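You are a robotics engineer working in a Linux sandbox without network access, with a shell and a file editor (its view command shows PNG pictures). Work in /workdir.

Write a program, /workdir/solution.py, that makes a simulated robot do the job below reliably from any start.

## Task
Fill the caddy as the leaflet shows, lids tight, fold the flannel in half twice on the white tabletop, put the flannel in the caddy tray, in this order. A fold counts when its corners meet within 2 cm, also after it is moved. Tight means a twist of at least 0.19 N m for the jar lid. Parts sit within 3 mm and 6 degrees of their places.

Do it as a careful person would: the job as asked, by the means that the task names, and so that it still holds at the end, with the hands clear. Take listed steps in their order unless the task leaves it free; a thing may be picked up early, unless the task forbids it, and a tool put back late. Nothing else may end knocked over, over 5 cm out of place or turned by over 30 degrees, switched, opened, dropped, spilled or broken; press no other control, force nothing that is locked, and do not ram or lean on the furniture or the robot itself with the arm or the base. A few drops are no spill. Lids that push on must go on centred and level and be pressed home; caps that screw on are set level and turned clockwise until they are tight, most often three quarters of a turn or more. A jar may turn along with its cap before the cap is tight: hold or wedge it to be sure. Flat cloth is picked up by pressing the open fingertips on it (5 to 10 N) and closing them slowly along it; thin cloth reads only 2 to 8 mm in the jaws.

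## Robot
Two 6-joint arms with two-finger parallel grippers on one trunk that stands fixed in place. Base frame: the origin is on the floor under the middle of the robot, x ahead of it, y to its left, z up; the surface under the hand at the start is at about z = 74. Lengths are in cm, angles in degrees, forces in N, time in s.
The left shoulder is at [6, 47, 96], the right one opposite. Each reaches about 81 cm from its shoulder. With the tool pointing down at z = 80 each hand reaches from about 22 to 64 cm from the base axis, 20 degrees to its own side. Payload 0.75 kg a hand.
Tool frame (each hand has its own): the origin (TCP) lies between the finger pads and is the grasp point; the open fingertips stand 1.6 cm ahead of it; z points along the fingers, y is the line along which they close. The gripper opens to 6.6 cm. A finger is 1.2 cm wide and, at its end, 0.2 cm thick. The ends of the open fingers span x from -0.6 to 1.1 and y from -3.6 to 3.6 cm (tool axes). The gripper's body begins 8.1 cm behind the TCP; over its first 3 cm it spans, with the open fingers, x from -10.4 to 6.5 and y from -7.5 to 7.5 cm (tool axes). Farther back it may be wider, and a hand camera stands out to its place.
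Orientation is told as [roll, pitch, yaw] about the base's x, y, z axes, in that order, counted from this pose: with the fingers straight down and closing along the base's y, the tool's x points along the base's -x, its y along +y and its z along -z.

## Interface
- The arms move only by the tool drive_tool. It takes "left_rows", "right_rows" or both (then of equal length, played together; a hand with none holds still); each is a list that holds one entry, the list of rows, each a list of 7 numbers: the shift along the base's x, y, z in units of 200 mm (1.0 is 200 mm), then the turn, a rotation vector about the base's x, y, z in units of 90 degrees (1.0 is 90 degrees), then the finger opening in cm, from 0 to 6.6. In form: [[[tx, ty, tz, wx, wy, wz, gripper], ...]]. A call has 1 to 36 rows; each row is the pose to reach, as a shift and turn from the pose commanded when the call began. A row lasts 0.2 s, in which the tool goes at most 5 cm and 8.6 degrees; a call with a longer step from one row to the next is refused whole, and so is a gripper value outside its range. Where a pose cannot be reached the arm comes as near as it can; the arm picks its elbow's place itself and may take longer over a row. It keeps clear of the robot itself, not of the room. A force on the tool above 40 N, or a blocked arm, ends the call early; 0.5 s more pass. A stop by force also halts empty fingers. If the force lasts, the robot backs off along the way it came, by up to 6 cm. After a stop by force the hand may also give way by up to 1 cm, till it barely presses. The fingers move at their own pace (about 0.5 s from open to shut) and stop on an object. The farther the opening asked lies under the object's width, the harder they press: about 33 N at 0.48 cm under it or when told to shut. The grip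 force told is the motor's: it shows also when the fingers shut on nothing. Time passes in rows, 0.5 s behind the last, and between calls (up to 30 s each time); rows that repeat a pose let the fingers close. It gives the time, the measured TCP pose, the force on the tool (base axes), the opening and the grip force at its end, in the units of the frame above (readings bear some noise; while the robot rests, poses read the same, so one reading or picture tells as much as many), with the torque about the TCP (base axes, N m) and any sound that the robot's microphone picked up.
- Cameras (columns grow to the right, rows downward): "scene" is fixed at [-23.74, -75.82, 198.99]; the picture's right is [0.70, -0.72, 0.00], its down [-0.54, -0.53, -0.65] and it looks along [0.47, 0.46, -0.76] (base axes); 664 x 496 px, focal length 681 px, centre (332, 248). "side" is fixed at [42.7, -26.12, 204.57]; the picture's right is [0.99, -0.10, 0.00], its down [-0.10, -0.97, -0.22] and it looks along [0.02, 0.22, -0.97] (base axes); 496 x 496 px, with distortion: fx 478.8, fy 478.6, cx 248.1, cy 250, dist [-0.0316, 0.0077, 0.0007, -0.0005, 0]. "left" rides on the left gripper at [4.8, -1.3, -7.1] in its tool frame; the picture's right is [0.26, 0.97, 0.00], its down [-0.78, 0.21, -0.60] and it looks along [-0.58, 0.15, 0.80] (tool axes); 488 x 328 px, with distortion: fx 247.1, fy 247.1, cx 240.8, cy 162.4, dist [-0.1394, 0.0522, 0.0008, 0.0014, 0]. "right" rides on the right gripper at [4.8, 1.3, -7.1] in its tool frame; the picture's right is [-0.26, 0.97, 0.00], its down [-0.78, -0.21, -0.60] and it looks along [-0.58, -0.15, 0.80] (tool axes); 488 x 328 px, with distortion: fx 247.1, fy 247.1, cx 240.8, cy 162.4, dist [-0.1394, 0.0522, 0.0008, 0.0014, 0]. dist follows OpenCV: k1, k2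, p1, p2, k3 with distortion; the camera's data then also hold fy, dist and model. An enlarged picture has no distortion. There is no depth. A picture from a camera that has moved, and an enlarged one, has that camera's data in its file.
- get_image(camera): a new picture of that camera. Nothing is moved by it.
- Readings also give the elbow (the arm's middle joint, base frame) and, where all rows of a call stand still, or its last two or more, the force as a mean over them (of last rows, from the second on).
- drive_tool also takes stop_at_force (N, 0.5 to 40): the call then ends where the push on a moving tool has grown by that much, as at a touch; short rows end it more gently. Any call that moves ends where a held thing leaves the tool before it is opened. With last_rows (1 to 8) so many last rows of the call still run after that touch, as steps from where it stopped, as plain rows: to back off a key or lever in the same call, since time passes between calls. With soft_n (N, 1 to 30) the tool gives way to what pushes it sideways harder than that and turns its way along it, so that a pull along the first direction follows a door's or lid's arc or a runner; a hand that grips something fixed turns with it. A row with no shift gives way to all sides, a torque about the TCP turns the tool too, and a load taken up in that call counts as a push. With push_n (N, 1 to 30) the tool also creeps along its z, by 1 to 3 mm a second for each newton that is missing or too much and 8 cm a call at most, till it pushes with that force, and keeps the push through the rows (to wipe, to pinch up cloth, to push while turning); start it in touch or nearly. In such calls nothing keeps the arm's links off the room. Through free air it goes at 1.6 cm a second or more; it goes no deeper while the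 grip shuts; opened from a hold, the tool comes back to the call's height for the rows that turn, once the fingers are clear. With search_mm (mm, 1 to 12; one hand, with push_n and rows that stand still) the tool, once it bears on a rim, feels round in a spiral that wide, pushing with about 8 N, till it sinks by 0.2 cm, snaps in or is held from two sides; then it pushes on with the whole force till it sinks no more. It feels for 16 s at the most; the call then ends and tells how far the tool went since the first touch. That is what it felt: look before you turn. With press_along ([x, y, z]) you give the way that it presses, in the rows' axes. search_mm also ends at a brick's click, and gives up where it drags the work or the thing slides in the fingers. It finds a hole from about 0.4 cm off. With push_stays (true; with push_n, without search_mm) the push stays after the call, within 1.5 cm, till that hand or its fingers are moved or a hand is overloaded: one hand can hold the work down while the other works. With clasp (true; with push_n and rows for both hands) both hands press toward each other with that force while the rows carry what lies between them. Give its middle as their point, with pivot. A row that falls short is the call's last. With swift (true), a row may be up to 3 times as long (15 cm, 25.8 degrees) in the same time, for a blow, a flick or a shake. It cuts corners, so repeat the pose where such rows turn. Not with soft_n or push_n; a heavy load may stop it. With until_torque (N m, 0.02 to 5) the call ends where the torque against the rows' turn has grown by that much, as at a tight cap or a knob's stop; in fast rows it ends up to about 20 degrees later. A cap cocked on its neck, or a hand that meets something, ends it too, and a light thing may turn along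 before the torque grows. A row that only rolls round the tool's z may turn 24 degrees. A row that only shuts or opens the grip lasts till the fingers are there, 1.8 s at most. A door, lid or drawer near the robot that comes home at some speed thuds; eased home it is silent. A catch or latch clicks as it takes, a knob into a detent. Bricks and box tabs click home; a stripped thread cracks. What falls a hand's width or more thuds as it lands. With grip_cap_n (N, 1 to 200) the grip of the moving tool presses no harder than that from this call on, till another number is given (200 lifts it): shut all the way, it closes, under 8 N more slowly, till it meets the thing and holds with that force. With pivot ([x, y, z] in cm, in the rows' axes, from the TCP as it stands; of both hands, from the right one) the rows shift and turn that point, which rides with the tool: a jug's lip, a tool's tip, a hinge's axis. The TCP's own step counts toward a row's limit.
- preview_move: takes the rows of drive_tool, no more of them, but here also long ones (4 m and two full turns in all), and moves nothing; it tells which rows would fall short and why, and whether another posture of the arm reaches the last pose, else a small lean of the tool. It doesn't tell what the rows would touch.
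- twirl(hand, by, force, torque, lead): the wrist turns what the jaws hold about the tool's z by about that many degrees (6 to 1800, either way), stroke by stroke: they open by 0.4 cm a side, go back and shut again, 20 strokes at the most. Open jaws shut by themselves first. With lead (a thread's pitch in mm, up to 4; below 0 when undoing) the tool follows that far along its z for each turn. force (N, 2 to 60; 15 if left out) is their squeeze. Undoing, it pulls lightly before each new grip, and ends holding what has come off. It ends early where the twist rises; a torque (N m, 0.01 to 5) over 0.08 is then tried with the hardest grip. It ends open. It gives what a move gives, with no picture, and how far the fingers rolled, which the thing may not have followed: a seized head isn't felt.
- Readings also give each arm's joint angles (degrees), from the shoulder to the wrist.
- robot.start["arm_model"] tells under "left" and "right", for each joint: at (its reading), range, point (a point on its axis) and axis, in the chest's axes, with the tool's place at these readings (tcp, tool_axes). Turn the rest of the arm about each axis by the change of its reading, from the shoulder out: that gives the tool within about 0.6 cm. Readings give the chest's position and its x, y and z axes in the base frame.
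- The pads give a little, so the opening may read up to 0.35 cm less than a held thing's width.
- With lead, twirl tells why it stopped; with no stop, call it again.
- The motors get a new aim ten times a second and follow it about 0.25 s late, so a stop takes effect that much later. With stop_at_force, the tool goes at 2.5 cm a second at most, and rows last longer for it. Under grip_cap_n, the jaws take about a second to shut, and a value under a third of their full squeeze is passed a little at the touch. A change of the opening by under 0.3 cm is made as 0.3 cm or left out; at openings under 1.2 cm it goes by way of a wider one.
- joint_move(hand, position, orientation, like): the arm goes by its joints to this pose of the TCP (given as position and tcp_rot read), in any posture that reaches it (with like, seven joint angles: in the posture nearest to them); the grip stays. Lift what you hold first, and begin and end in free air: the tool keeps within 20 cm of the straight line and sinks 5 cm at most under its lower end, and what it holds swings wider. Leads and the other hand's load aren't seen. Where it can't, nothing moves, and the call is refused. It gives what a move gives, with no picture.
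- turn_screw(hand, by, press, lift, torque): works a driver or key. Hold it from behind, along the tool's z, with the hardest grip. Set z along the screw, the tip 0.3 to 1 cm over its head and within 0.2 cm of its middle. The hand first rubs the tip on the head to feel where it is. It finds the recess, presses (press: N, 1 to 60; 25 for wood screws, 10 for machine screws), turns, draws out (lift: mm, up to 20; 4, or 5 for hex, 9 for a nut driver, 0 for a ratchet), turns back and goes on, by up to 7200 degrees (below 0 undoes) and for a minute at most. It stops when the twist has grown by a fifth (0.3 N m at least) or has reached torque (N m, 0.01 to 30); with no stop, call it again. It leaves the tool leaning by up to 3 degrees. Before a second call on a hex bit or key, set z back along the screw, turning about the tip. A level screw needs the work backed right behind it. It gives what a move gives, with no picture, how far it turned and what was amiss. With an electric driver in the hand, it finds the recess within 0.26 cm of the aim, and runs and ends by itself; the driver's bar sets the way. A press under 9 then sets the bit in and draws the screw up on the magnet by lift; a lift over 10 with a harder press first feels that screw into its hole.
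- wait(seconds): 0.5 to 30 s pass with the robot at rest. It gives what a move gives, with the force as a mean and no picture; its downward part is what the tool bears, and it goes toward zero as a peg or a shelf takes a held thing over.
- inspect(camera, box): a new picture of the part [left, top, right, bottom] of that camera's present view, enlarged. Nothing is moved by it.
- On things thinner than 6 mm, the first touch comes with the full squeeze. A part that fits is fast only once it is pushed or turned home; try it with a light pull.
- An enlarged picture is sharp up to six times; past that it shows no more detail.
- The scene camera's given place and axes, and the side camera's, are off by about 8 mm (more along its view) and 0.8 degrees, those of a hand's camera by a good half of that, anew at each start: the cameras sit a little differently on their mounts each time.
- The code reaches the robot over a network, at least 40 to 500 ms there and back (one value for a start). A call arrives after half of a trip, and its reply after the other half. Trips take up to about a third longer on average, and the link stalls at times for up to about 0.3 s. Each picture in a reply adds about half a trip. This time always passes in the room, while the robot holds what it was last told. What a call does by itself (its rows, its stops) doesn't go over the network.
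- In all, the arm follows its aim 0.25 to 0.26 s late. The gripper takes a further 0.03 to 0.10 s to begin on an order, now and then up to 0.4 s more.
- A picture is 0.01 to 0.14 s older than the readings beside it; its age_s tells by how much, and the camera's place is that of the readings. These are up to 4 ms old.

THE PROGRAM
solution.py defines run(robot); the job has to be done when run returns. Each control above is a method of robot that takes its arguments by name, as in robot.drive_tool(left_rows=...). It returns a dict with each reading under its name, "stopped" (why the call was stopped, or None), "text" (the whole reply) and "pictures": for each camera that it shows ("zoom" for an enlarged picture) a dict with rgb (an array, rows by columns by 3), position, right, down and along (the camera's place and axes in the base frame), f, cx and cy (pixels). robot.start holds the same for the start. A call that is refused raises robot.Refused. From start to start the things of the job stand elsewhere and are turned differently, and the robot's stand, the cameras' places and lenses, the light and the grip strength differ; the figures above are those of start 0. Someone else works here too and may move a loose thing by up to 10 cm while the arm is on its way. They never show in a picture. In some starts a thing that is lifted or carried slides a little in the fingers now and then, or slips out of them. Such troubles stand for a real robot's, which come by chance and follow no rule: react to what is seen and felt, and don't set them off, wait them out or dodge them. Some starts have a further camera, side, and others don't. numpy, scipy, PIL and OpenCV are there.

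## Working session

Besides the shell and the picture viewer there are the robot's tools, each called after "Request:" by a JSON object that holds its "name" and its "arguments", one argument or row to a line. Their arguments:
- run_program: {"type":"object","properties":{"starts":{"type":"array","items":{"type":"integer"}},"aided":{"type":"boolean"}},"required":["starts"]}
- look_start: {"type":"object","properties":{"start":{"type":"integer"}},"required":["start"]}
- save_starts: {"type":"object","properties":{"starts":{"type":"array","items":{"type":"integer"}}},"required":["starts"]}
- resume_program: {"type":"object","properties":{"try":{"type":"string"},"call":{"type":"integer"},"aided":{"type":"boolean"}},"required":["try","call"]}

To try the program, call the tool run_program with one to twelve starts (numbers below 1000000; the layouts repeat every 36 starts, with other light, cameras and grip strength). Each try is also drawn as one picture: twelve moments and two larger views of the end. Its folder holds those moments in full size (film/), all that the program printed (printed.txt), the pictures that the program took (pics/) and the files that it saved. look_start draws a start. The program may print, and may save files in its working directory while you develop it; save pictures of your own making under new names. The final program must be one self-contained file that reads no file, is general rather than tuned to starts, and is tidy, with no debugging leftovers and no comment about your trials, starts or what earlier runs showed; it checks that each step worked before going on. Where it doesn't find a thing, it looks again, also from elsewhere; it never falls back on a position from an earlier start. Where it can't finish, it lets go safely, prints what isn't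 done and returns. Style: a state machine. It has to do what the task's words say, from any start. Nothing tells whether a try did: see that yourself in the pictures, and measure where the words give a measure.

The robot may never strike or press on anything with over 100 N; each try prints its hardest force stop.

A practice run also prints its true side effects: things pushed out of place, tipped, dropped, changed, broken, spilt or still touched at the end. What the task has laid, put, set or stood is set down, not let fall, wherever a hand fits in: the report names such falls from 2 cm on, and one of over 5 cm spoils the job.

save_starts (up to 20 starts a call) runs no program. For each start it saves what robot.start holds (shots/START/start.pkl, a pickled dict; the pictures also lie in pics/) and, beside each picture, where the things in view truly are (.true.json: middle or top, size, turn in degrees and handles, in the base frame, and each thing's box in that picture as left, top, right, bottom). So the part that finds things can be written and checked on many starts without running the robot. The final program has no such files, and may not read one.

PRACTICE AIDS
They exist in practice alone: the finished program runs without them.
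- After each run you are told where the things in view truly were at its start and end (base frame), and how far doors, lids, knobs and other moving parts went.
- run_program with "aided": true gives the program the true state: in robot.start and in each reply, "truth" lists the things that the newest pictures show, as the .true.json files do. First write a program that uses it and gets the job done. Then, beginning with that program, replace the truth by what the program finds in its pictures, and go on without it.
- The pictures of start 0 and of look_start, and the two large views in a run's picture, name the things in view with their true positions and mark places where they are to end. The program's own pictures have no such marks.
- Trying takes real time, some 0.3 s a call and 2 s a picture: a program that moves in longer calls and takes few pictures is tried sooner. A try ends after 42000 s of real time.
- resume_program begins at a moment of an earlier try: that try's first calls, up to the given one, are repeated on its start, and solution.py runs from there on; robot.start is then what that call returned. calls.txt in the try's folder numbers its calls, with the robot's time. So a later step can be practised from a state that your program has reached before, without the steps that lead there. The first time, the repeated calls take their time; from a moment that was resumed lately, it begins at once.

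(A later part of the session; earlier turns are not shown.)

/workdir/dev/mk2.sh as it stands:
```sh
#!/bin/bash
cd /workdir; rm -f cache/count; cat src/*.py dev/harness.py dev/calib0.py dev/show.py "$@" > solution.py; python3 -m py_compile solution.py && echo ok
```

```bash
cd /workdir; cat src/70_outline.py src/72_touch.py
```

```text
# ---------------------------------------------------------------- the flannel's outline

SHEET = 29.7
NEAR, RIGHT, FAR, LEFT = range(4)


class Outline:
    """The flannel seen from above: its near left, near right, far right and far left corner.

    Once it is folded, the side that counts as near is the one with the last fold.
    """

    def __init__(self, corners):
        self.corners = corners
        self.middle = at_height(corners.mean(0), TABLE_Z)
        self.forward = unit(corners[2] + corners[3] - corners[0] - corners[1])
        self.pose = frame(rot_z(heading(self.forward)), self.middle)
        self.sides = length(corners - np.roll(corners, -1, axis=0))
        self.depth, self.width = self.sides[[RIGHT, LEFT]].mean(), self.sides[[NEAR, FAR]].mean()

    @staticmethod
    def placed(x, y, yaw, depth, width):
        corners = [(a * depth / 2, b * width / 2, 0.2) for a, b in ((-1, 1), (-1, -1), (1, -1), (1, 1))]
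        return Outline(carry(table_pose(x, y, yaw), corners))

    @property
    def folds(self):
        return int(self.depth < 0.72 * SHEET) + int(self.width < 0.72 * SHEET)

    @property
    def border(self):
        return np.linspace(self.corners, np.roll(self.corners, -1, axis=0), 12).reshape(-1, 3)

    def inward(self, side):
        return np.cross(UP, unit(self.corners[(side + 1) % 4] - self.corners[side]))

    def spot(self, side, inset):
        """The point that far inward of a side's middle."""
        middle = (self.corners[side] + self.corners[(side + 1) % 4]) / 2
        return at_height(middle, TABLE_Z) + inset * self.inward(side)

    def lies_as(self, other, shift=1.5, turning=4.0):
        return length(self.middle - other.middle) < shift and angle_between(self.forward, other.forward) < turning


def cloth_border(view, z):
    """Points on the flannel's border, as far as the picture shows it, taken to lie at height z."""
    mask = ((view.material("purple") > 0.5) & (view.clear > 0)).astype(np.uint8)
    mask = cv2.morphologyEx(mask, cv2.MORPH_OPEN, np.ones((3, 3), np.uint8))
    contours = cv2.findContours(mask, cv2.RETR_EXTERNAL, cv2.CHAIN_APPROX_NONE)[0]
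    contours = [c[:, 0].astype(float) for c in contours if cv2.contourArea(c) > 0.002 * mask.size]
    if not contours:
        return np.zeros((0, 3))
    uv = np.vstack(contours)
    normals = np.vstack([unit(np.roll(c, -4, axis=0) - np.roll(c, 4, axis=0))[:, ::-1] * [-1, 1] for c in contours])
    offsets = np.arange(-5.0, 5.1, 0.5)
    line = uv[:, None] + offsets[:, None] * normals[:, None]
    tint = sample(view.image[..., 2] - view.image[..., 1], line)
    inside, outside = tint[:, :3].mean(1), tint[:, -3:].mean(1)
    share = np.clip((tint - outside[:, None]) / np.maximum(inside - outside, 1e-3)[:, None], 0, 1)
    uv = uv + (0.5 * share.sum(1) - 5.25)[:, None] * normals
    good = (sample(view.clear, line).min(1) > 0.99) & (inside - outside > 0.05)
    points = view.on_level(uv[good], z)
    return points[(length(points - view.eye) < 2.6 * (view.eye[2] - z)) & (points[:, 0] < 74.0)]


def box_around(points, forward):
    """The smallest rectangle around the points: near left, near right, far right and far left corner."""
    box = cv2.boxPoints(cv2.minAreaRect(points[:, :2].astype(np.float32))).astype(float)
    box = np.column_stack([box, np.full(4, points[0, 2])])
    turns = [wrap(heading(corner - box.mean(0)) - heading(forward)) for corner in box]
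    box = box[np.argsort(turns)]
    return min((np.roll(box, k, axis=0) for k in range(4)), key=lambda c: -unit(c[2] + c[3] - c[0] - c[1]) @ forward)


def fit_sides(corners, points, reaches=(2.0, 0.8, 0.4)):
    """Move each side of a quadrilateral onto the points near it.

    Returns the new corners and, for each side, the share of its length that is seen in place.
    """
    for reach in reaches:
        lines, seen = [], []
        for a, b in zip(corners, np.roll(corners, -1, axis=0)):
            out = np.cross(unit(b - a), UP)
            part, off = (points - a) @ (b - a) / length(b - a) ** 2, (points - a) @ out
            near = (np.abs(part - 0.5) < 0.47) & (np.abs(off) < reach)
            terms, ends = np.column_stack([1 - part, part])[near], np.zeros(2)
            for _ in range(4):
                weighted = terms.T / (1 + ((off[near] - terms @ ends) / (reach / 3)) ** 2)
                ends = np.linalg.solve(weighted @ terms + [[0.21, -0.2], [-0.2, 0.21]], weighted @ off[near])
            lines.append(np.cross([*(a + ends[0] * out)[:2], 1.0], [*(b + ends[1] * out)[:2], 1.0]))
            seen.append(len(set((part[near] * 16).astype(int))) / 16)
        meets = np.cross(np.roll(lines, 1, axis=0), lines)
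        corners = np.column_stack([meets[:, :2] / meets[:, 2:], corners[:, 2]])
    return corners, np.array(seen)
# ---------------------------------------------------------------- fingertips on cloth

def fingertips_at(rotation, point):
    return frame(rotation, point - rotation @ TIP)


def resting_at(rotation, point):
    """The hand's pose with the lower edge of its fingertips on the point's level."""
    return fingertips_at(rotation, point + 0.6 * abs(rotation[2, 0]) * UP)


def lay_track(rotation, end, way, knots):
    """Poses that lay hanging cloth along a way; a knot is (distance before the end, height, lean)."""
    knots = np.array(knots, float)
    gone = np.append(0, np.cumsum(length(np.diff(knots[:, :2], axis=0))))
    steps = np.linspace(0, gone[-1], int(gone[-1] / 1.1) + 2)
    return [fingertips_at(turn(np.cross(-way, UP) * math.radians(lean)) @ rotation, end - before * way + height * UP)
            for before, height, lean in zip(*(np.interp(steps, gone, column) for column in knots.T))]


class Toucher:
    """Finds the flannel, and lands on it, drags, pinches and lays it."""

    MARGINS = ((36, 1.5), (30, 0.8), (20, 0.3))

    def __init__(self, rig, eyes, bench, scout):
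        self.rig, self.eyes, self.bench, self.scout = rig, eyes, bench, scout

    def border_from_above(self, places, level):
        points = [np.zeros((0, 3))]
        for x, y in places:
            arms = self.rig.arms if y > -6 else self.rig.arms[::-1]
            view = self.scout.overlook(arms[0], x, y, 30.0) or self.scout.overlook(arms[1], x, y, 30.0)
            if view:
                points.append(cloth_border(view, level))
        return np.vstack(points)

    def find(self, expected, level=TABLE_Z + 0.2):
        """The flannel's outline; it is looked for where it is expected, then all over the table."""
        guess, seen = expected, 0.0
        for attempt in range(4):
            (x, y), reach = guess.middle[:2], np.ptp(guess.corners[:, 0]) / 2
            places = [(x - 1, y)] if reach < 10 and not attempt else [(x - 0.7 * reach, y), (x + 0.55 * reach, y)]
            points = self.border_from_above(places, level)
            if len(points) < 60 or attempt == 2:
                points = self.border_from_above([(30, 12), (43, 12), (55, 12), (40, 38), (42, -22)], level)
            if len(points) >= 60:
                corners, seen = fit_sides(box_around(points, expected.forward), points)
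                guess = Outline(corners)
                spy_outline(self, guess, seen, points)  #dbg
                if seen.min() > 0.45 and guess.sides.min() > 0.4 * SHEET:
                    return guess
        raise Trouble("the flannel's outline is not in sight")

    def look_down(self, arm, outline, side):
        """The outline, corrected by what the hand's own camera shows around one side."""
        corners, seen = fit_sides(outline.corners, cloth_border(self.eyes.look(arm.side), outline.corners[0, 2]))
        dbg('DOWN', arm.side, seen, length(corners - outline.corners))  #dbg
        if min(seen[side - 1], seen[side], seen[side - 3]) < 0.06:
            raise Trouble("the flannel is not where it was")
        return Outline(corners)

    def first_fit(self, options, demands, purpose, margins=MARGINS):
        """The first option with room for the hands and the cloth; demands(option) gives their poses and points."""
        obstacles, to_caddy = self.bench.obstacles(), inverse(self.eyes.caddy)
        for elbow, gap in margins:
            for option in options:
                poses, cloth = demands(option)
                if (all((np.abs(carry(to_caddy, point)[:2]) - CADDY_HALF).max() > gap / 2 for point in cloth)
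                        and all(arm.reaches(pose, elbow, 100.0) for arm in poses for pose in poses[arm])
                        and all(hand_gap(carry(inverse(pose), obstacles), 6.0) > gap
                                and self.bench.room_gap(pose) > -4 * (pose[0, 3] > 45)
                                for arm in poses for pose in poses[arm])):
                    return option
        raise Trouble(f"there is no room to {purpose}")

    def come_over(self, goals, grip=None):
        """Bring the hands to poses above the flannel, passing over the caddy's things."""
        rig = self.rig
        if len(goals) == 1:
            self.scout.park(rig.other(*goals))
        low = {arm: shifted(arm.pose, (Scout.TRAVEL_Z - arm.place[2]) * UP) for arm in goals
               if arm.place[2] < Scout.TRAVEL_Z - 1}
        if low:
            rig.move_all(low)
        rig.move_all({arm: shifted(pose, max(Scout.TRAVEL_Z - pose[2, 3], 0) * UP) for arm, pose in goals.items()},
                     4.0, grip)

    def land(self, places, width, force, pulls=None):
        """Set the open fingertips down at their places ({arm: (rotation, point)}) and bear on them.

        Returns the commands that keep up the force, and the points touched.
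        """
        rig = self.rig
        poses = {arm: resting_at(*place) for arm, place in places.items()}
        rig.move_all({arm: shifted(pose, 2.5 * UP) for arm, pose in poses.items()}, grip=width)
        rig.move_all({arm: shifted(pose, 0.9 * UP) for arm, pose in poses.items()}, 1.0)
        for height in (0.8, 0.7, 0.6):
            if max(length((arm.place - pose[:3, 3])[:2]) for arm, pose in poses.items()) > 0.07:
                rig.follow({arm: arm.line(shifted(pose, height * UP), 1.0, least=3) for arm, pose in poses.items()})
        paths = {arm: arm.line(pose, 0.3, least=3) for arm, pose in poses.items()}
        down = {arm: arm.commands(path) for arm, path in paths.items()}
        self.play({arm: rows + [arm.pressing(rows[-1], f) for f in (2, 4, 5)] for arm, rows in down.items()})
        touched, commands = {}, {}
        for arm, (rotation, point) in places.items():
            point = at_height(point, arm.lowest)
            touched[arm] = point + (pulls[arm] if pulls else 0)
            here, there = (arm.joints_for(resting_at(rotation, p)) for p in (point, touched[arm]))
            middle, half = arm.slack(here)
            base = here + middle + half * np.sign(paths[arm][-1] - paths[arm][0])
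            commands[arm] = [arm.pressing(base + (there - here) * part, f)
                             for part, f in ((0.5, 5), (1, 5), (1, (5 + force) / 2), (1, force))]
        self.play(commands)
        return {arm: rows[-1] for arm, rows in commands.items()}, touched

    def play(self, commands, grips=None):
        stop = self.rig.play(commands, grips)
        if stop:
            raise Trouble(stop)

    def shut(self, hold, rows=2):
        """Close the fingers slowly, each step taking that many rows, while the arms keep their commands."""
        for _ in range(4):
            widths = {arm: np.append(np.repeat(np.arange(min(arm.grip, arm.width + 0.1) - 0.33, 0.2, -0.33), rows),
                                     [0.0] * 3) for arm in hold}
            count = max(len(some) for some in widths.values())
            if not self.rig.play({arm: [hold[arm]] * count for arm in hold}, widths):
                return

    def rise(self, hold, height):
        """Ease the force off and lift the hands straight up."""
        paths = {arm: arm.commands(arm.line(shifted(arm.pose, (height + 0.1) * UP), max(0.4, height / 4), least=3))
                 for arm in hold}
        self.play({arm: list(np.linspace(hold[arm], path[0], 4)[1:-1]) + path for arm, path in paths.items()})

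    def drag(self, outline, goal, hands, width, stretch=0.0):
        """Slide the flannel to a goal; hands: {arm: (x, y, yaw, lean)} in the flannel's own axes."""
        begin, end = table_values(outline.pose), table_values(goal.pose)
        end[2] = begin[2] + math.degrees(wrap(math.radians(end[2] - begin[2])))

        def track(arm, option, count, level=outline.corners[0, 2]):
            (x, y, yaw, lean), (twist, more, share) = hands[arm], option
            rotation = hand_rotation(math.radians(yaw + twist), math.radians(lean + more))
            return [table_pose(*(begin + (end - begin) * part))
                    @ resting_at(rotation, np.array([x, share * y + np.sign(y) * stretch * part, level - TABLE_Z]))
                    for part in np.linspace(0, 1, count)]

        options = sorted(itertools.product((0, -45, 45, -90, 90), (0, 10, 20, 30), (1.0, 0.65)),
                         key=lambda option: abs(option[0]) / 30 + option[1] / 10 + 6 * (1 - option[2]))
        chosen = {arm: self.first_fit(options, lambda option: ({arm: track(arm, option, 5)}, []), "drag the flannel")
                  for arm in hands}
        dbg('DRAG', begin, end, list(chosen.values()))  #dbg
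        first = {arm: track(arm, option, 1)[0] for arm, option in chosen.items()}
        self.come_over(first, width)
        _, touched = self.land({arm: (pose[:3, :3], at_height(carry(pose, TIP), outline.corners[0, 2]))
                                for arm, pose in first.items()}, width, 5.0)
        count = 8 + int(length(end[:2] - begin[:2]) / 1.5 + abs(end[2] - begin[2]) / 7)
        commands = {arm: [arm.pressing(command, 4.5) for command in
                          arm.commands([arm.joints_for(pose) for pose in track(arm, option, count, touched[arm][2])])]
                    for arm, option in chosen.items()}
        self.play(commands)
        self.rise({arm: rows[-1] for arm, rows in commands.items()}, 4.0)

    def lay(self, tracks, way):
        """Lay what hangs from the hands along their tracks, open the fingers and lift them off."""
        rig = self.rig
        rig.move_all({arm: shifted(track[0], 3 * UP) for arm, track in tracks.items()}, 1.5)
        rig.follow({arm: arm.line(track[0], 1.5) + [arm.joints_for(pose) for pose in track]
                    for arm, track in tracks.items()})
        widths = [1, 2, 3, 4, 5, 6, 6]
        rig.play({arm: arm.commands([arm.joints_for(shifted(track[-1], width * (0.1 * UP + 0.35 * way)))
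                                     for width in widths]) for arm, track in tracks.items()},
                 dict.fromkeys(tracks, widths))
        rig.move_all({arm: shifted(arm.pose, 7 * UP + 1.5 * way) for arm in tracks}, 1.5)

    def put_down(self):
        """Lower cloth that is still in the fingers onto what lies below, and let go."""
        holding = [arm for arm in self.rig.arms if arm.grip < 0.5]
        if holding:
            over_caddy = min((np.abs(carry(inverse(self.eyes.caddy), arm.tip)[:2]) - CADDY_HALF).max()
                             for arm in holding) < 8
            drop = max(min(arm.tip[2] for arm in holding) - TABLE_Z - (4.0 if over_caddy else 1.0), 0)
            self.rig.play({arm: arm.commands(arm.line(shifted(arm.pose, -drop * UP), 1.2)) for arm in holding},
                          stop_at_force=15)
            self.rig.play({arm: [arm.q + arm.lag] * 5 for arm in holding}, dict.fromkeys(holding, [1, 2, 3, 4, 5]))
```

```bash
cd /workdir; cat src/77_stowing.py src/90_job.py; cat dev/show.py dev/exp61.py dev/exp60.py dev/exp36.py dev/calib0.py
```

```text
# ---------------------------------------------------------------- putting the flannel into the tray

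class Stower(Folder):
    """Slips one finger under the packet's fold, and carries it hanging into the tray."""

    JAWS = 5.0
    DEPTH = 5.0

    def scoop_pose(self, packet, depth, height=0.0, width=JAWS + 0.3):
        """The hand lies low, its lower fingertip that deep under the packet's fold."""
        way = packet.inward(NEAR)
        rotation = hand_rotation(heading(way) + math.pi / 2, math.radians(58), heading(way))
        upper = rotation[:, 1] * np.sign(rotation[2, 1])
        return fingertips_at(rotation, packet.spot(NEAR, depth) + height * UP + width / 2 * upper)

    def packet_place(self):
        """Where the packet is to lie for the right hand to get under it."""
        options = [Outline.placed(x, y, yaw, HALF_SHEET, HALF_SHEET)
                   for y in self.LINES + 2 for x, yaw in ((49, 5), (49, 15), (48, 25))]
        return self.first_fit(options, lambda packet: (
            {self.rig.right: [self.scoop_pose(packet, depth) for depth in (-2, self.DEPTH + 1)]}, packet.border),
            "take up the flannel")

    def slide_packet(self, packet, goal):
        self.drag(packet, goal, {self.rig.left: (-1, 0, -45, 12)}, Arm.OPEN)

    def scoop(self, packet):
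        """Slide the lower finger along the table under the fold; returns how much of the packet lies beyond it."""
        rig, arm = self.rig, self.rig.right
        way = packet.inward(NEAR)
        self.scout.travel(arm, frame(hand_rotation(heading(way) + 0.9), packet.spot(NEAR, -6) - 4 * ASIDE + 22 * UP))
        rig.move(arm, self.scoop_pose(packet, -1.5, 8.0), self.scoop_pose(packet, -1.5, 1.2), grip=self.JAWS)
        rig.follow({arm: arm.line(self.scoop_pose(packet, -1.5, 0.6), 1.0, least=3)})
        rig.press(arm, self.scoop_pose(packet, -1.5, -0.1), 4.0, 0.3)
        level, depths = arm.lowest - TABLE_Z, np.linspace(-1.5, self.DEPTH, 16)
        commands = arm.commands([arm.joints_for(self.scoop_pose(packet, depth, level + 0.1 * max(depth - 1, 0)))
                                 for depth in depths])
        self.play({arm: [arm.pressing(command, 2.0 * (depth < 1.5)) for command, depth in zip(commands, depths)]})
        widths = np.linspace(self.JAWS, 0, 9)[1:]
        commands = arm.commands([arm.joints_for(self.scoop_pose(packet, self.DEPTH, level + 2.5 - 0.42 * width, width))
                                 for width in widths])
        if rig.play({arm: commands + commands[-1:] * 2}, {arm: widths}):
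            self.shut({arm: commands[-1]})
        dbg('SCOOP', level, arm.width)  #dbg
        self.check_layers(4, arm)
        return HALF_SHEET - self.DEPTH + 1.0

    def take_up(self, packet):
        """Lift the packet till it hangs; returns how far it hangs below the fingertips."""
        arm, way = self.rig.right, packet.inward(NEAR)
        self.scout.park(self.rig.left)
        hang = self.scoop(packet)
        tip, rotation = arm.tip, hand_rotation(heading(way) + math.pi / 2, math.radians(10), heading(way))
        options = [fingertips_at(rotation, at_height(tip, TABLE_Z + hang + 7) - 11 * way - aside * ASIDE)
                   for aside in range(6, 24, 3)]
        high = self.first_fit(options, lambda pose: ({arm: [pose]}, []), "lift the flannel")
        self.rig.move(arm, shifted(arm.pose, 3 * UP - 1.5 * way), high, pace=1.5)
        self.check_layers(4, arm)
        return hang

    def tray_track(self, hang):
        """The way along which the packet is drawn into the tray, and the hand's poses."""
        arm, caddy = self.rig.right, self.eyes.caddy
        tray = carry(caddy, [*TRAY_MIDDLE, CADDY_FLOOR + 0.2])

        def track(option):
            way, quarter, lean, outward = option
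            rotation = (turn(np.cross(toward(arm.bearing(tray)), UP) * math.radians(outward))
                        @ hand_rotation(heading(way) + quarter * math.pi / 2))
            knots = [(hang + 5, hang + 2.5, lean), (hang + 3, hang, lean), (hang - 2, hang - 3.5, lean), (3, 4, 10),
                     (1, 0.8, 10), (0, 0.8, 10)]
            return lay_track(rotation, tray + (hang - 7.6) * way, way, knots)

        def effort(option):
            roll = abs(arm.joints_for(track(option)[-1])[5] - arm.q[5])
            return option[2] / 10 + option[3] / 6 + roll / 3 + 2 * abs(option[0] @ caddy[:3, 1])

        options = itertools.product((caddy[:3, 0], -caddy[:3, 0], -caddy[:3, 1]), (1, -1), (10, 22), (0, 8, 16, 24))
        option = self.first_fit(sorted(options, key=effort), lambda option: (
            {arm: track(option)[::-3] + [track(option)[0], shifted(track(option)[-1], 2.1 * option[0] + 0.6 * UP)]}, []),
            "lay the flannel into the tray", self.MARGINS[1:])
        dbg('TRAY', option[0] @ caddy[:3, :2], option[1:])  #dbg
        return option[0], track(option)

    def look_past_cloth(self):
        view = self.eyes.look("right")
        view.clear[cv2.dilate((view.material("purple") > 0.5).astype(np.uint8), np.ones((9, 9), np.uint8)) > 0] = 0
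        return view

    def stow(self, packet):
        """Carry the packet into the tray, wherever the caddy now stands. Returns where it should lie."""
        arm = self.rig.right
        hang = self.take_up(packet)
        for _ in range(3):
            way, track = self.tray_track(hang)
            above = shifted(track[len(track) // 2], (Scout.TRAVEL_Z + hang - track[len(track) // 2][2, 3]) * UP)
            self.scout.travel(arm, above, above[2, 3], pace=2.5)
            self.check_layers(4, arm)
            fit = self.scout.caddy_view(self.look_past_cloth(), 4.0)
            if fit:
                self.eyes.caddy = table_pose(*table_values(fit.pose))
                way, track = self.tray_track(hang)
                self.rig.move(arm, shifted(track[0], (above[2, 3] - track[0][2, 3]) * UP), pace=2.5)
                self.lay({arm: track}, way)
                x, y, _ = carry(self.eyes.caddy, [*TRAY_MIDDLE, 0.0])
                return Outline.placed(x, y, math.degrees(heading(-way)), HALF_SHEET, HALF_SHEET)
            self.scout.find_caddy(self.look_past_cloth)
        raise Trouble("the caddy is not where it was")
# ---------------------------------------------------------------- the job

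class Job:
    """The state machine: each state does one step, checks it and returns the next state."""

    TRIES = 4

    def __init__(self, robot):
        self.robot = robot
        self.rig = Rig(robot)
        self.eyes = Eyes(self.rig)
        self.bench = Bench(self.eyes)
        self.scout = Scout(self.rig, self.eyes, self.bench)
        self.fitter = Fitter(self.rig, self.eyes, self.bench, self.scout)
        self.folder = Stower(self.rig, self.eyes, self.bench, self.scout)
        self.flannel = Outline.placed(47.0, 7.0, 0.0, SHEET, SHEET)
        self.folds = 0
        self.drags = 0
        self.calibrated = False
        self.to_do = list(PARTS)
        self.troubles = 0

    def run(self):
        state = self.choose
        while state:
            try:
                state = state()
            except (Trouble, self.robot.Refused) as trouble:
                print(f"{state.__name__}: {trouble}")
                report_trouble(self, state, trouble)  #dbg
                self.troubles += 1
                state = self.recover if self.troubles < self.TRIES else self.give_up

    def choose(self):
        if not self.calibrated:
            return self.calibrate
        if not self.to_do:
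            return self.view_flannel
        part = self.to_do[0]
        if part in self.bench.seated:
            return self.secure
        if part not in self.bench.loose:
            return self.survey
        in_reach = self.fitter.plan(self.rig.right, part, self.bench.loose[part]).score > 0.7
        return self.seat if in_reach else self.hand_over

    def calibrate(self):
        self.scout.calibrate()
        self.calibrated, self.troubles = True, 0
        return self.choose

    def survey(self):
        self.scout.survey([part for part in self.to_do if part not in self.bench.loose])
        return self.choose

    def hand_over(self):
        """The left hand stands the next part where the right one can take it."""
        arm, part = self.rig.left, self.to_do[0]
        self.scout.locate(arm, part)
        spot, plan = self.fitter.staging(part)
        self.fitter.pick(arm, part, plan)
        self.fitter.set_down(arm, part, spot, plan)
        return self.seat

    def seat(self):
        arm, part = self.rig.right, self.to_do[0]
        self.scout.locate(arm, part)
        plan = self.fitter.plan(arm, part, self.bench.loose[part])
        if plan.score < -0.3:
            raise Trouble(f"the right hand cannot take the {part.name} to its seat")
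        self.fitter.pick(arm, part, plan)
        self.fitter.insert(arm, part, plan)
        return self.secure

    def secure(self):
        """Tighten the part if it is a lid or cap, and see that it sits right."""
        part = self.to_do[0]
        if part is LID:
            self.fitter.tighten_lid()
        elif part is CAP:
            self.fitter.press_cap()
        else:
            self.scout.travel(self.rig.right, shifted(self.fitter.on_top, 2.5 * UP), self.fitter.on_top[2, 3] + 2.0)
        if not self.fitter.is_seated(part):
            raise Trouble(f"the {part.name} does not sit right")
        tell(self.robot, self.eyes, NAME[part])  #dbg
        self.to_do.pop(0)
        self.troubles = 0
        return self.choose

    def view_flannel(self):
        """See how the flannel lies; that tells what is to be done with it next."""
        expected = self.flannel
        level = TABLE_Z + 0.1 + 0.1 * expected.folds + CADDY_FLOOR * self.in_tray(expected)
        self.flannel = self.folder.find(expected, level)
        if self.flannel.folds < expected.folds or self.in_tray(expected) > self.in_tray(self.flannel):
            raise Trouble("the flannel does not lie as it was laid")
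        if self.flannel.folds > self.folds:
            self.troubles = self.drags = 0
        self.folds = self.flannel.folds
        if self.folds == 2 and self.in_tray(self.flannel):
            return self.finish
        return (self.fold_once, self.fold_twice, self.stow)[self.folds]

    def in_tray(self, outline):
        return bool(np.abs(carry(inverse(self.eyes.caddy), outline.corners)[:, :2] - TRAY_MIDDLE).max() < TRAY_HALF + 0.3)

    def in_place(self, goal, drag):
        """Whether the flannel lies at the goal; if not, it is dragged there and has to be viewed again."""
        if self.drags and self.flannel.lies_as(goal, 1.5 * self.drags, 4.0 * self.drags):
            return True
        if self.drags == self.TRIES:
            raise Trouble("the flannel does not follow the fingers")
        self.drags += 1
        drag(self.flannel, goal)
        self.flannel = goal
        return False

    def fold_once(self):
        if self.in_place(self.folder.sheet_place(), self.folder.spread):
            self.flannel = self.folder.fold_sheet(self.flannel)
        return self.view_flannel

    def fold_twice(self):
        if self.in_place(self.folder.strip_place(), self.folder.turn_strip):
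            self.flannel = self.folder.fold_strip(self.flannel)
        return self.view_flannel

    def stow(self):
        if self.in_place(self.folder.packet_place(), self.folder.slide_packet):
            self.flannel = self.folder.stow(self.flannel)
        return self.view_flannel

    def recover(self):
        """Empty the hands and lift them; what was being handled has to be looked for anew."""
        self.fitter.put_back() if self.to_do else self.folder.put_down()
        self.lift_hands()
        if self.to_do:
            self.bench.loose.pop(self.to_do[0], None)
        return self.choose

    def lift_hands(self):
        for arm in self.rig.arms:
            if arm.place[2] < Scout.TRAVEL_Z:
                self.rig.set_grip(arm, min(arm.width + 1.0, Arm.OPEN))
                self.rig.move(arm, shifted(arm.pose, (Scout.TRAVEL_Z - arm.place[2]) * UP), pace=1.5)

    def give_up(self):
        for step in (self.fitter.put_back, self.lift_hands):
            try:
                step()
            except (Trouble, self.robot.Refused) as trouble:
                print(f"while letting go: {trouble}")
        print("not done: " + ", ".join(part.name for part in self.to_do))

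    def finish(self):
        self.lift_hands()
        print("done")


def run(robot):
    Job(robot).run()
_shown=[0]
def show(name,view,part,pose):
    im=(np.clip(view.image,0,1.1)**.8/1.08*255).astype(np.uint8)[:,:,::-1].copy()
    e=part.edges(view,pose) if part else caddy_edges(view,pose); uv=view.project(carry(pose,e.points)); c=sample(view.clear,uv)
    for p,k in zip(uv,c):
        if k>.5: cv2.circle(im,tuple(int(round(x)) for x in p),1,(0,0,255) if part is not SIEVE else (0,255,0),-1)
    _shown[0]+=1; n='%03d_%s_%s'%(_shown[0],name,part.name if part else ''); cv2.imwrite(n+'.jpg',im)
    d=dict(vars(view)); d['maps']={}; d['image']=d['image'].astype(np.float16); d.pop('features'); d['clear']=d['clear'].astype(np.uint8); _pk.dump((d,pose),open(n+'.pk','wb'))
NAME={JAR:'soaking jar',SIEVE:'ring sieve',LID:'jar lid',BOTTLE:'silver wash bottle',CAP:'bottle cap',LOUPE:'eye loupe',BRUSH:'ring brush'}
def tell(robot,eyes,*names):
    T=robot.truth
    if 'caddy' not in T: return
    c=T['caddy']; M=inverse(table_pose(*c['centre'][:2],c['yaw']))
    for n in names:
        t=T.get(n)
        if t: dbg('TRUE',n,carry(M,t['centre']),t['centre'],t.get('tilt'),t.get('foot_top_z'))
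def spin(robot):
    T=robot.truth
    return ((T['soaking jar']['yaw']-T['jar lid']['yaw'])%360,T['jar lid']['yaw']) if 'jar lid' in T and 'soaking jar' in T else ''
def report_trouble(job,state,trouble):
    dbg('TROUBLE',job.robot.n,state.__name__,trouble,[(a.place,a.width) for a in job.rig.arms])
    if job.eyes.caddy is not None:
        for c in ('left','right','scene'): show('trouble',job.eyes.look(c),None,job.eyes.caddy)
    if job.to_do and job.to_do[0] in NAME: tell(job.robot,job.eyes,NAME[job.to_do[0]])
def jpg(name,view): cv2.imwrite(name+'.jpg',(np.clip(view.image,0,1.1)**.8/1.08*255).astype(np.uint8)[:,:,::-1])
def spy_outline(me,o,seen,points):
    robot=me.rig.robot; T=getattr(robot,'truth',{}).get('flannel'); s=''
    if T:
        C=np.array(T['own_corners']); D=length(C[:,None]-C); s='true '+('gaps %s'%np.sort(D[np.triu_indices(4,1)])[:2].round(1) if o.folds==1 else 'spread %.2f %s'%(D.max(),((C-C[1])@o.pose[:3,:2])[[2,0,3]].round(1).ravel()) if o.folds==2 else '')
    dbg('SEEN',robot.n,o.folds,table_values(o.pose).round(1),o.sides.round(1),seen.round(1),s)
def spy_tent(me,label):
    robot=me.rig.robot; L,R=me.rig.arms; T=getattr(robot,'truth',{}).get('flannel'); s=''
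    if T:
        C=np.array(T['own_corners']); P=C[np.argsort(np.array(T['own_corners'])[:,0])] if label!='HANG' else C; n,f=P[:2].mean(0),P[2:].mean(0); now=np.array([(f+n)[0]/2,(f+n)[1]/2,math.degrees(heading(f-n)),length(f-n)])
        if label is None: me._t0=now*[1,1,1,0]; me._k=0; dbg('OFF %.2f'%((C[2]+C[3]-C[0]-C[1])[0]/2)); return
        s='dx %.2f dy %.1f rot %.1f len %.1f'%tuple(now-me._t0) if label!='HANG' else 'z%s y%s'%((C-C[1])[[2,0,3],2].round(1),(C-C[1])[[2,0,3],1].round(1))
    if label:
        me._k=getattr(me,'_k',0)+1; dbg(label,L.width,R.width,s)
        if _os.path.exists('/workdir/cache/pics'): jpg('b%d'%me._k,me.eyes.look('right'))
def main(robot):
    robot=Logged(robot); job=Job(robot); cached_calibration(robot,job.rig,job.eyes,job.scout); job.calibrated=True; job.to_do=[]; job.TRIES=1; job.stow=lambda:None; job.run()
def main(robot):
    robot=Logged(robot); job=Job(robot); cached_calibration(robot,job.rig,job.eyes,job.scout); job.calibrated=True; job.to_do=[]; job.run()
def main(robot):
    robot=Logged(robot); job=Job(robot); cached_calibration(robot,job.rig,job.eyes,job.scout); job.calibrated=True; job.run()
    job.scout.park(job.rig.right); job.eyes.look('scene'); tell(robot,job.eyes,*NAME.values())
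def cached_calibration(robot,rig,eyes,scout):
    key='/workdir/cache/c2_'+'_'.join(str(v) for v in robot.start['left_position']+robot.start['right_position'])
    if _os.path.exists(key):
        eyes.errors,eyes.caddy=_pk.load(open(key,'rb'))
        for arm,errors in zip(rig.arms,eyes.errors.reshape(2,12)): arm.zero,arm.mount=np.radians(errors[:6]),arm.given_mount@nudge(errors[6:])
    else:
        for k in range(3):
            try: scout.calibrate(); break
            except Trouble as e: dbg('TROUBLE',e)
        _pk.dump((eyes.errors,eyes.caddy),open(key,'wb'))
def counter():
    f='/workdir/cache/count'; import fcntl
    with open(f,'a+') as h:
        fcntl.flock(h,fcntl.LOCK_EX); h.seek(0); n=len(h.read()); h.write('x')
    return n
def resumed_job(raw,run):
    robot=Logged(raw); now=robot.start; robot.start=_pk.load(open('/workdir/runs/%s/log.pkl'%run,'rb'))[3]
    for c,p in robot.start['pictures'].items(): p['rgb']=cv2.imread('/workdir/runs/%s/pics/000_%s.png'%(run,c))[:,:,::-1]
    job=Job(robot); cached_calibration(robot,job.rig,job.eyes,job.scout); job.calibrated=True
    for a in job.rig.arms: a.read(now); a.lag=a.slack(a.q)[0]; a.grip=min(a.width,6.6)
    return robot,job
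```

```bash
cd /workdir; cat src/00_head.py src/10_geometry.py src/20_arm.py; cat dev/tq12.py dev/cs.sh
```

```text
"""Fill the care caddy, fold the flannel twice and lay it in the caddy's tray."""

import itertools
import math
from collections import namedtuple

import cv2
import numpy as np
from scipy.optimize import least_squares
from scipy.spatial.transform import Rotation

TABLE_Z = 74.0


class Trouble(Exception):
    """A step did not work."""
# ---------------------------------------------------------------- geometry

UP = np.array([0.0, 0.0, 1.0])
HAND_DOWN = np.diag([-1.0, 1.0, -1.0])


def frame(rotation=None, origin=(0.0, 0.0, 0.0)):
    pose = np.eye(4)
    pose[:3, 3] = origin
    if rotation is not None:
        pose[:3, :3] = rotation
    return pose


def turn(vector):
    """Rotation matrix of a rotation vector in radians."""
    return cv2.Rodrigues(np.asarray(vector, float))[0]


def turn_of(rotation):
    return Rotation.from_matrix(rotation).as_rotvec()


def rot_x(angle):
    c, s = math.cos(angle), math.sin(angle)
    return np.array([[1, 0, 0], [0, c, -s], [0, s, c]])


def rot_y(angle):
    c, s = math.cos(angle), math.sin(angle)
    return np.array([[c, 0, s], [0, 1, 0], [-s, 0, c]])


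def rot_z(angle):
    c, s = math.cos(angle), math.sin(angle)
    return np.array([[c, -s, 0], [s, c, 0], [0, 0, 1]])


def nudge(step):
    """Pose made of a shift (cm) and a rotation vector (degrees)."""
    return frame(turn(np.radians(step[3:6])), step[:3])


def shifted(pose, by):
    return frame(pose[:3, :3], pose[:3, 3] + by)


def inverse(pose):
    return frame(pose[:3, :3].T, -pose[:3, :3].T @ pose[:3, 3])


def carry(pose, points):
    return np.asarray(points, float) @ pose[:3, :3].T + pose[:3, 3]


def length(vector):
    return np.linalg.norm(vector, axis=-1)


def unit(vector):
    return vector / np.maximum(length(vector), 1e-9)[..., None]


def heading(vector):
    return math.atan2(vector[1], vector[0])


def toward(angle):
    return np.array([math.cos(angle), math.sin(angle), 0.0])


def at_height(point, z):
    return np.array([point[0], point[1], z], float)


def wrap(angle):
    return (angle + math.pi) % (2 * math.pi) - math.pi


def angle_between(a, b):
    return math.degrees(math.acos(np.clip(np.dot(unit(a), unit(b)), -1, 1)))


def swing(a, b):
    """Rotation vector of the shortest turn from direction a to direction b."""
    return unit(np.cross(a, b)) * math.radians(angle_between(a, b))


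def hand_rotation(yaw, lean=0.0, lean_heading=None):
    """Fingers down, turned by yaw, then tipped by lean toward lean_heading."""
    way = toward(yaw if lean_heading is None else lean_heading)
    return turn(np.cross(way, UP) * lean) @ rot_z(yaw) @ HAND_DOWN
TIP = np.array([0.0, 0.0, 1.6])


class Arm:
    """One arm: where it truly is, and which commands take it to a pose.

    The joints read off by constant angles (zero) and the camera sits a little
    off its given place (mount); both are found by calibration. Each joint also
    rests beside its command, by its sag under gravity and by its friction.
    """

    OPEN = 6.6
    SAG = np.radians([0.0, 0.14, 0.11, 0.42, 0.40, 0.0])
    FRICTION = np.radians([0.14, 0.19, 0.10, 0.15, 0.18, 0.16])
    GIVE = np.radians([0.14, 0.14, 0.11, 0.42, 0.40, 0.40])
    LOAD_FRICTION = np.radians([0.0, 0.08, 0.08, 0.0, 0.0, 0.0])

    def __init__(self, side, start):
        self.side = side
        self.kin = Kinematics(start["arm_model"][side], np.array(start["chest position"]))
        self.read(start)
        self.zero = np.zeros(6)
        self.given_mount = inverse(self.kin.forward(self.q)) @ given_pose(start["pictures"][side])
        self.mount = self.given_mount
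        self.lag = self.slack(self.q)[0]
        self.grip = self.OPEN

    def read(self, reply):
        side = self.side
        turned = Rotation.from_euler("xyz", reply[side + "_tcp_rot"], degrees=True).as_matrix()
        self.q = self.kin.backward(frame(turned @ HAND_DOWN, reply[side + "_position"]))
        self.width = reply[side + "_grip_width"]
        self.force = np.array(reply.get(side + "_mean force") or reply[side + "_contact_force"])
        self.moment = np.array(reply[side + "_moment"])

    @property
    def pose(self):
        return self.pose_at(self.q)

    @property
    def place(self):
        return self.pose[:3, 3]

    @property
    def tip(self):
        """The point between the fingertips."""
        return carry(self.pose, TIP)

    @property
    def lowest(self):
        """The height of the fingertips' lowest corner."""
        corners = [TIP + (x, side * (self.width / 2 + 0.1), 0) for x in (-0.6, 0.6) for side in (-1, 1)]
        return carry(self.pose, corners)[:, 2].min()

    def pose_at(self, q):
        return self.kin.forward(q + self.zero)

    def joints_for(self, pose):
        return self.kin.backward(pose) - self.zero

    def reaches(self, pose, elbow=32.0, twist=80.0):
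        """Whether the pose is in reach, clear of joint limits and of a stretched elbow."""
        q = self.joints_for(pose)
        margin = np.radians([5, 3, 3, 175 - twist, 4, 6])
        return bool(np.all(q > self.kin.low + margin) and np.all(q < self.kin.high - margin)
                    and math.radians(elbow) < q[2] < math.radians(152) and q[4] > 0.25)

    def bearing(self, point):
        return heading(point - self.kin.shoulder)

    def slack(self, q):
        """Middle and half width of the band in which a command moves no joint."""
        pose, axes, pivots = self.kin.chain(q)
        weights = ((7.8, (pivots[1] + pivots[2]) / 2, 2), (7.8, (pivots[2] + pivots[3]) / 2, 3),
                   (8.8, pivots[4] + 9.0 * pose[:3, 2] - 1.5 * pose[:3, 0], 6))
        load = np.zeros(6)
        for weight, point, joints in weights:
            load[:joints] += (axes * np.cross((point - pivots) / 100, -weight * UP)).sum(1)[:joints]
        return -self.SAG * load, self.FRICTION + self.LOAD_FRICTION * np.abs(load)

    def line(self, goal, pace, start=None, least=2):
        """Joint angles, one set a row, along a straight line with a soft start and end."""
        q0 = self.q if start is None else start
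        q1, begin = self.joints_for(goal), self.pose_at(q0)
        shift = goal[:3, 3] - begin[:3, 3]
        tip = swing(begin[:3, 2], goal[:3, 2])
        turning = math.degrees(length(tip) + abs(q1[5] - q0[5]) / 2)
        count = max(least, math.ceil(1.3 * max(length(shift) / pace, turning / min(7.0, 3 * pace))))
        steps = np.minimum(np.minimum(np.arange(1, count + 1), np.arange(count, 0, -1)),
                           max(1.0, count / 4))
        path = []
        for part in np.cumsum(steps) / steps.sum():
            pose = frame(turn(tip * part) @ begin[:3, :3], begin[:3, 3] + shift * part)
            path.append(np.append(self.joints_for(pose)[:5], q0[5] + (q1[5] - q0[5]) * part))
        return path

    def route(self, goals, pace):
        path = []
        for goal in goals:
            path += self.line(goal, pace, path[-1] if path else None)
        return path

    def commands(self, path):
        """Joint commands that make the joints follow the path despite sag and friction."""
        middle, half = self.slack(self.q)
        side = np.clip((self.lag - middle) / half, -1, 1)
        result, before = [], self.q
        for q in path:
            side = np.clip(side + (q - before) / math.radians(0.04), -1, 1)
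            middle, half = self.slack(q)
            result.append(q + middle + half * side)
            before = q
        return result

    def pressing(self, command, force):
        """The command, moved on so far that the fingertips bear down with that force."""
        return command + self.GIVE * self.kin.torques(command, -force * UP, carry(self.kin.forward(command), TIP))

    def relax(self, gain):
        """In free air the lag lies within the slack: draw the estimate toward it."""
        middle, half = self.slack(self.q)
        self.lag += gain * (np.clip(self.lag, middle - half, middle + half) - self.lag)


class Rig:
    """Both arms, and the calls that move them."""

    def __init__(self, robot):
        self.robot = robot
        self.left = Arm("left", robot.start)
        self.right = Arm("right", robot.start)
        self.arms = (self.left, self.right)

    def other(self, arm):
        return self.right if arm is self.left else self.left

    def call(self, name, **arguments):
        aims = [arm.q + arm.lag for arm in self.arms]
        reply = getattr(self.robot, name)(**arguments)
        for arm, aim in zip(self.arms, aims):
            arm.read(reply)
            arm.lag = aim - arm.q
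        return reply

    def play(self, commands, grips=None, **options):
        """Send joint commands ({arm: one a row}); returns why the arms stopped early, or None."""
        arms = list(commands)
        count = max(len(commands[arm]) for arm in arms)
        tracks = {}
        for arm in arms:
            grip = np.atleast_1d((grips or {}).get(arm, arm.grip))
            tracks[arm] = np.array([np.append(commands[arm][min(k, len(commands[arm]) - 1)],
                                              grip[min(k, len(grip) - 1)]) for k in range(count)])
        tracks = self.subdivide(tracks)
        while len(tracks[arms[0]]):
            rows = {arm: self.rows(arm, tracks[arm][:36]) for arm in arms}
            count = min(len(some) for some in rows.values())
            reply = self.call("drive_tool", **{arm.side + "_rows": [rows[arm][:count]] for arm in arms},
                              **options)
            for arm in arms:
                arm.grip = float(tracks[arm][count - 1, 6])
                arm.lag = tracks[arm][count - 1, :6] - arm.q
                tracks[arm] = tracks[arm][count:]
            if reply["stopped"]:
                for arm in arms:
                    arm.lag = np.zeros(6)
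                return reply["stopped"]
            if "out of reach" in reply["text"]:
                for arm in arms:
                    arm.lag = arm.slack(arm.q)[0]
                return "a hand is out of reach"
        return None

    @staticmethod
    def subdivide(tracks):
        """Put in rows wherever a step would be longer than the robot takes."""
        last = {arm: np.append(arm.q + arm.lag, tracks[arm][0, 6]) for arm in tracks}
        result = {arm: [] for arm in tracks}
        for rows in zip(*tracks.values()):
            need = 1
            for arm, row in zip(tracks, rows):
                step = inverse(arm.kin.forward(last[arm])) @ arm.kin.forward(row)
                need = max(need, math.ceil(length(step[:3, 3]) / 4.6),
                           math.ceil(math.degrees(length(turn_of(step[:3, :3]))) / 8.0))
            for arm, row in zip(tracks, rows):
                result[arm] += list(np.linspace(last[arm], row, need + 1)[1:])
                last[arm] = row
        return {arm: np.array(rows) for arm, rows in result.items()}

    @staticmethod
    def rows(arm, track):
        """The track's first rows, as far as they stay within a half turn."""
        base, rows = arm.kin.forward(arm.q + arm.lag), []
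        for row in track:
            pose = arm.kin.forward(row)
            turned = np.degrees(turn_of(pose[:3, :3] @ base[:3, :3].T))
            if length(turned) > 170:
                break
            rows.append([float(v) for v in (*(pose[:3, 3] - base[:3, 3]) / 20, *turned / 90,
                                            np.clip(row[6], 0, Arm.OPEN))])
        return rows

    def follow(self, paths, grips=None, touching=False, **options):
        """Run joint paths ({arm: path}); a stop is a trouble."""
        stop = self.play({arm: arm.commands(path) for arm, path in paths.items()}, grips, **options)
        if stop:
            raise Trouble(stop)
        if not touching:
            for arm in paths:
                arm.relax(0.6)

    def move(self, arm, *goals, pace=3.5, grip=None, touching=False):
        self.follow({arm: arm.route(goals, pace)}, None if grip is None else {arm: grip}, touching)

    def move_all(self, goals, pace=3.5, grip=None):
        """Move the hands at once, each to its goal ({arm: pose})."""
        self.follow({arm: arm.line(goal, pace) for arm, goal in goals.items()},
                    None if grip is None else dict.fromkeys(goals, grip))

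    def settle(self, arm, goal, tip=0.0, within=0.05, tries=6):
        """Correct the hand until the point that far ahead of the TCP is on its goal."""
        for attempt in range(tries + 1):
            miss = carry(goal, tip * UP) - carry(arm.pose, tip * UP)
            if (length(miss[:2]) < within and abs(miss[2]) < 3 * within) or attempt == tries:
                return length(miss[:2])
            self.follow({arm: arm.line(goal, 1.0, least=3)})

    def press(self, arm, goal, force, pace=0.6):
        """Move to the goal and bear down there; returns how far the hand stays above it."""
        commands = arm.commands(arm.line(goal, pace, least=3))
        forces = np.linspace(0, force, 2 + math.ceil(force / 4))[1:]
        stop = self.play({arm: commands + [arm.pressing(commands[-1], f) for f in forces]})
        if stop:
            raise Trouble(stop)
        return arm.place[2] - goal[2, 3]

    def set_grip(self, arm, width, rows=2, **options):
        widths = np.linspace(arm.grip, width, rows + 1)[1:] if rows > 2 else width
        return self.play({arm: [arm.q + arm.lag] * rows}, {arm: widths}, **options)
import sys,json,glob; sys.path.insert(0,'/workdir/dev')
from mock import *
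import numpy as np, math
S=module(); out=[]
S.dbg=lambda *a: out.append(a) if a[0] in('LAY2','TRAY','DRAG') else None
def truth(n):
    f=(glob.glob(f'/workdir/shots/{n}/*scene*.true.json')+glob.glob(f'/workdir/shots/{n}/*/*scene*.true.json'))[0]; return {t['name']:t for t in json.load(open(f))['things']}
for n in map(int,sys.argv[1:]) if len(sys.argv)>1 else range(36):
    m=Mock(S); J=S.Job(m); T=truth(n); c=T['caddy']; J.eyes.caddy=S.table_pose(*c['centre'][:2],c['yaw']); J.bench.seated=list(S.PARTS); F=J.folder; out.clear(); s='%2d cad %4.0f %4.0f %4.0f |'%(n,*c['centre'][:2],c['yaw'])
    F.check_layers=lambda *a:None; F.look_down=lambda arm,o,side:o; J.scout.caddy_view=lambda *a:None
    try:
        fl=T['flannel']; C=np.array(fl['own_corners']); C[:,2]=74.1; a=F.sheet_place(); s+=' A %.0f %.0f'%tuple(a.middle[:2]); F.spread(S.Outline(C),a); st=F.fold_sheet(a)
        b=F.strip_place(st); s+=' B %.1f'%b.middle[1]; F.turn_strip(st,b); p=F.fold_strip(b); g=F.packet_place(); s+=' P %s'%S.table_values(g.pose).round(); F.slide_packet(p,g); h=F.take_up(g); F.tray_track(h)
    except S.Trouble as e: s+=' !! '+str(e)
    for a in out:
        if a[0]=='DRAG': s+=' '+''.join(str(o[:2+(o[2]<1)]).replace(' ','') for o in a[3] if o!=(0,0,1.0))+';'
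        if a[0]=='LAY2': s+=' up %.0f lay %s'%(a[2],np.array(a[3]))
        if a[0]=='TRAY': s+=' T %s %s'%(a[1].round(),a[2])
    print(s)
#!/bin/bash
# cloth summary of a run
cd /workdir; for d in runs/$1_*; do echo "== ${d#runs/}"; grep -E "${2:-SEEN|PINCH|BITE|SCOOP|TROUBLE|CRASH|Error}" $d/debug.txt | sed 's/  */ /g; s/\[ /[/g' | cut -c1-${3:-150}; tail -1 $d/printed.txt; done
```

```bash
cd /workdir; sed -i 's/F.strip_place(st)/F.strip_place()/' dev/tq12.py; python3 dev/tq12.py 33 5 2>&1 | tail -20; dev/mk2.sh dev/exp61.py; ls cache/pics
```

```text
Traceback (most recent call last):
  File "/workdir/dev/tq12.py", line 13, in <module>
    b=F.strip_place(); s+=' B %.1f'%b.middle[1]; F.turn_strip(st,b); p=F.fold_strip(b); g=F.packet_place(); s+=' P %s'%S.table_values(g.pose).round(); F.slide_packet(p,g); h=F.take_up(g); F.tray_track(h)
                                                                       ~~~~~~~~~~~~^^^
  File "/workdir/solution.py", line 1866, in fold_strip
    spy_tent(self, 'PINCH2')  #dbg
    ~~~~~~~~^^^^^^^^^^^^^^^^
  File "/workdir/solution.py", line 2281, in spy_tent
    if _os.path.exists('/workdir/cache/pics'): jpg('b%d'%me._k,me.eyes.look('right'))
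                                                               ~~~~~~~~~~~~^^^^^^^^^
  File "/workdir/solution.py", line 886, in look
    picture = self.rig.robot.get_image(camera=camera)["pictures"][camera]
              ^^^^^^^^^^^^^^^^^^^^^^^^
AttributeError: 'Mock' object has no attribute 'get_image'
ok
cache/pics
```

```bash
cd /workdir; sed -i 's/^S.dbg=lambda/S.spy_tent=lambda *a:None\nS.dbg=lambda/' dev/tq12.py; python3 dev/tq12.py 33 2>&1 | tail -20
```

```text
33 cad   47  -31   70 | A 42 1 B 1.5 P [49.  3.  5.] ; ; up 2 lay [30.  2.] ; T [-1.  0.] (1, 10, 0)
```

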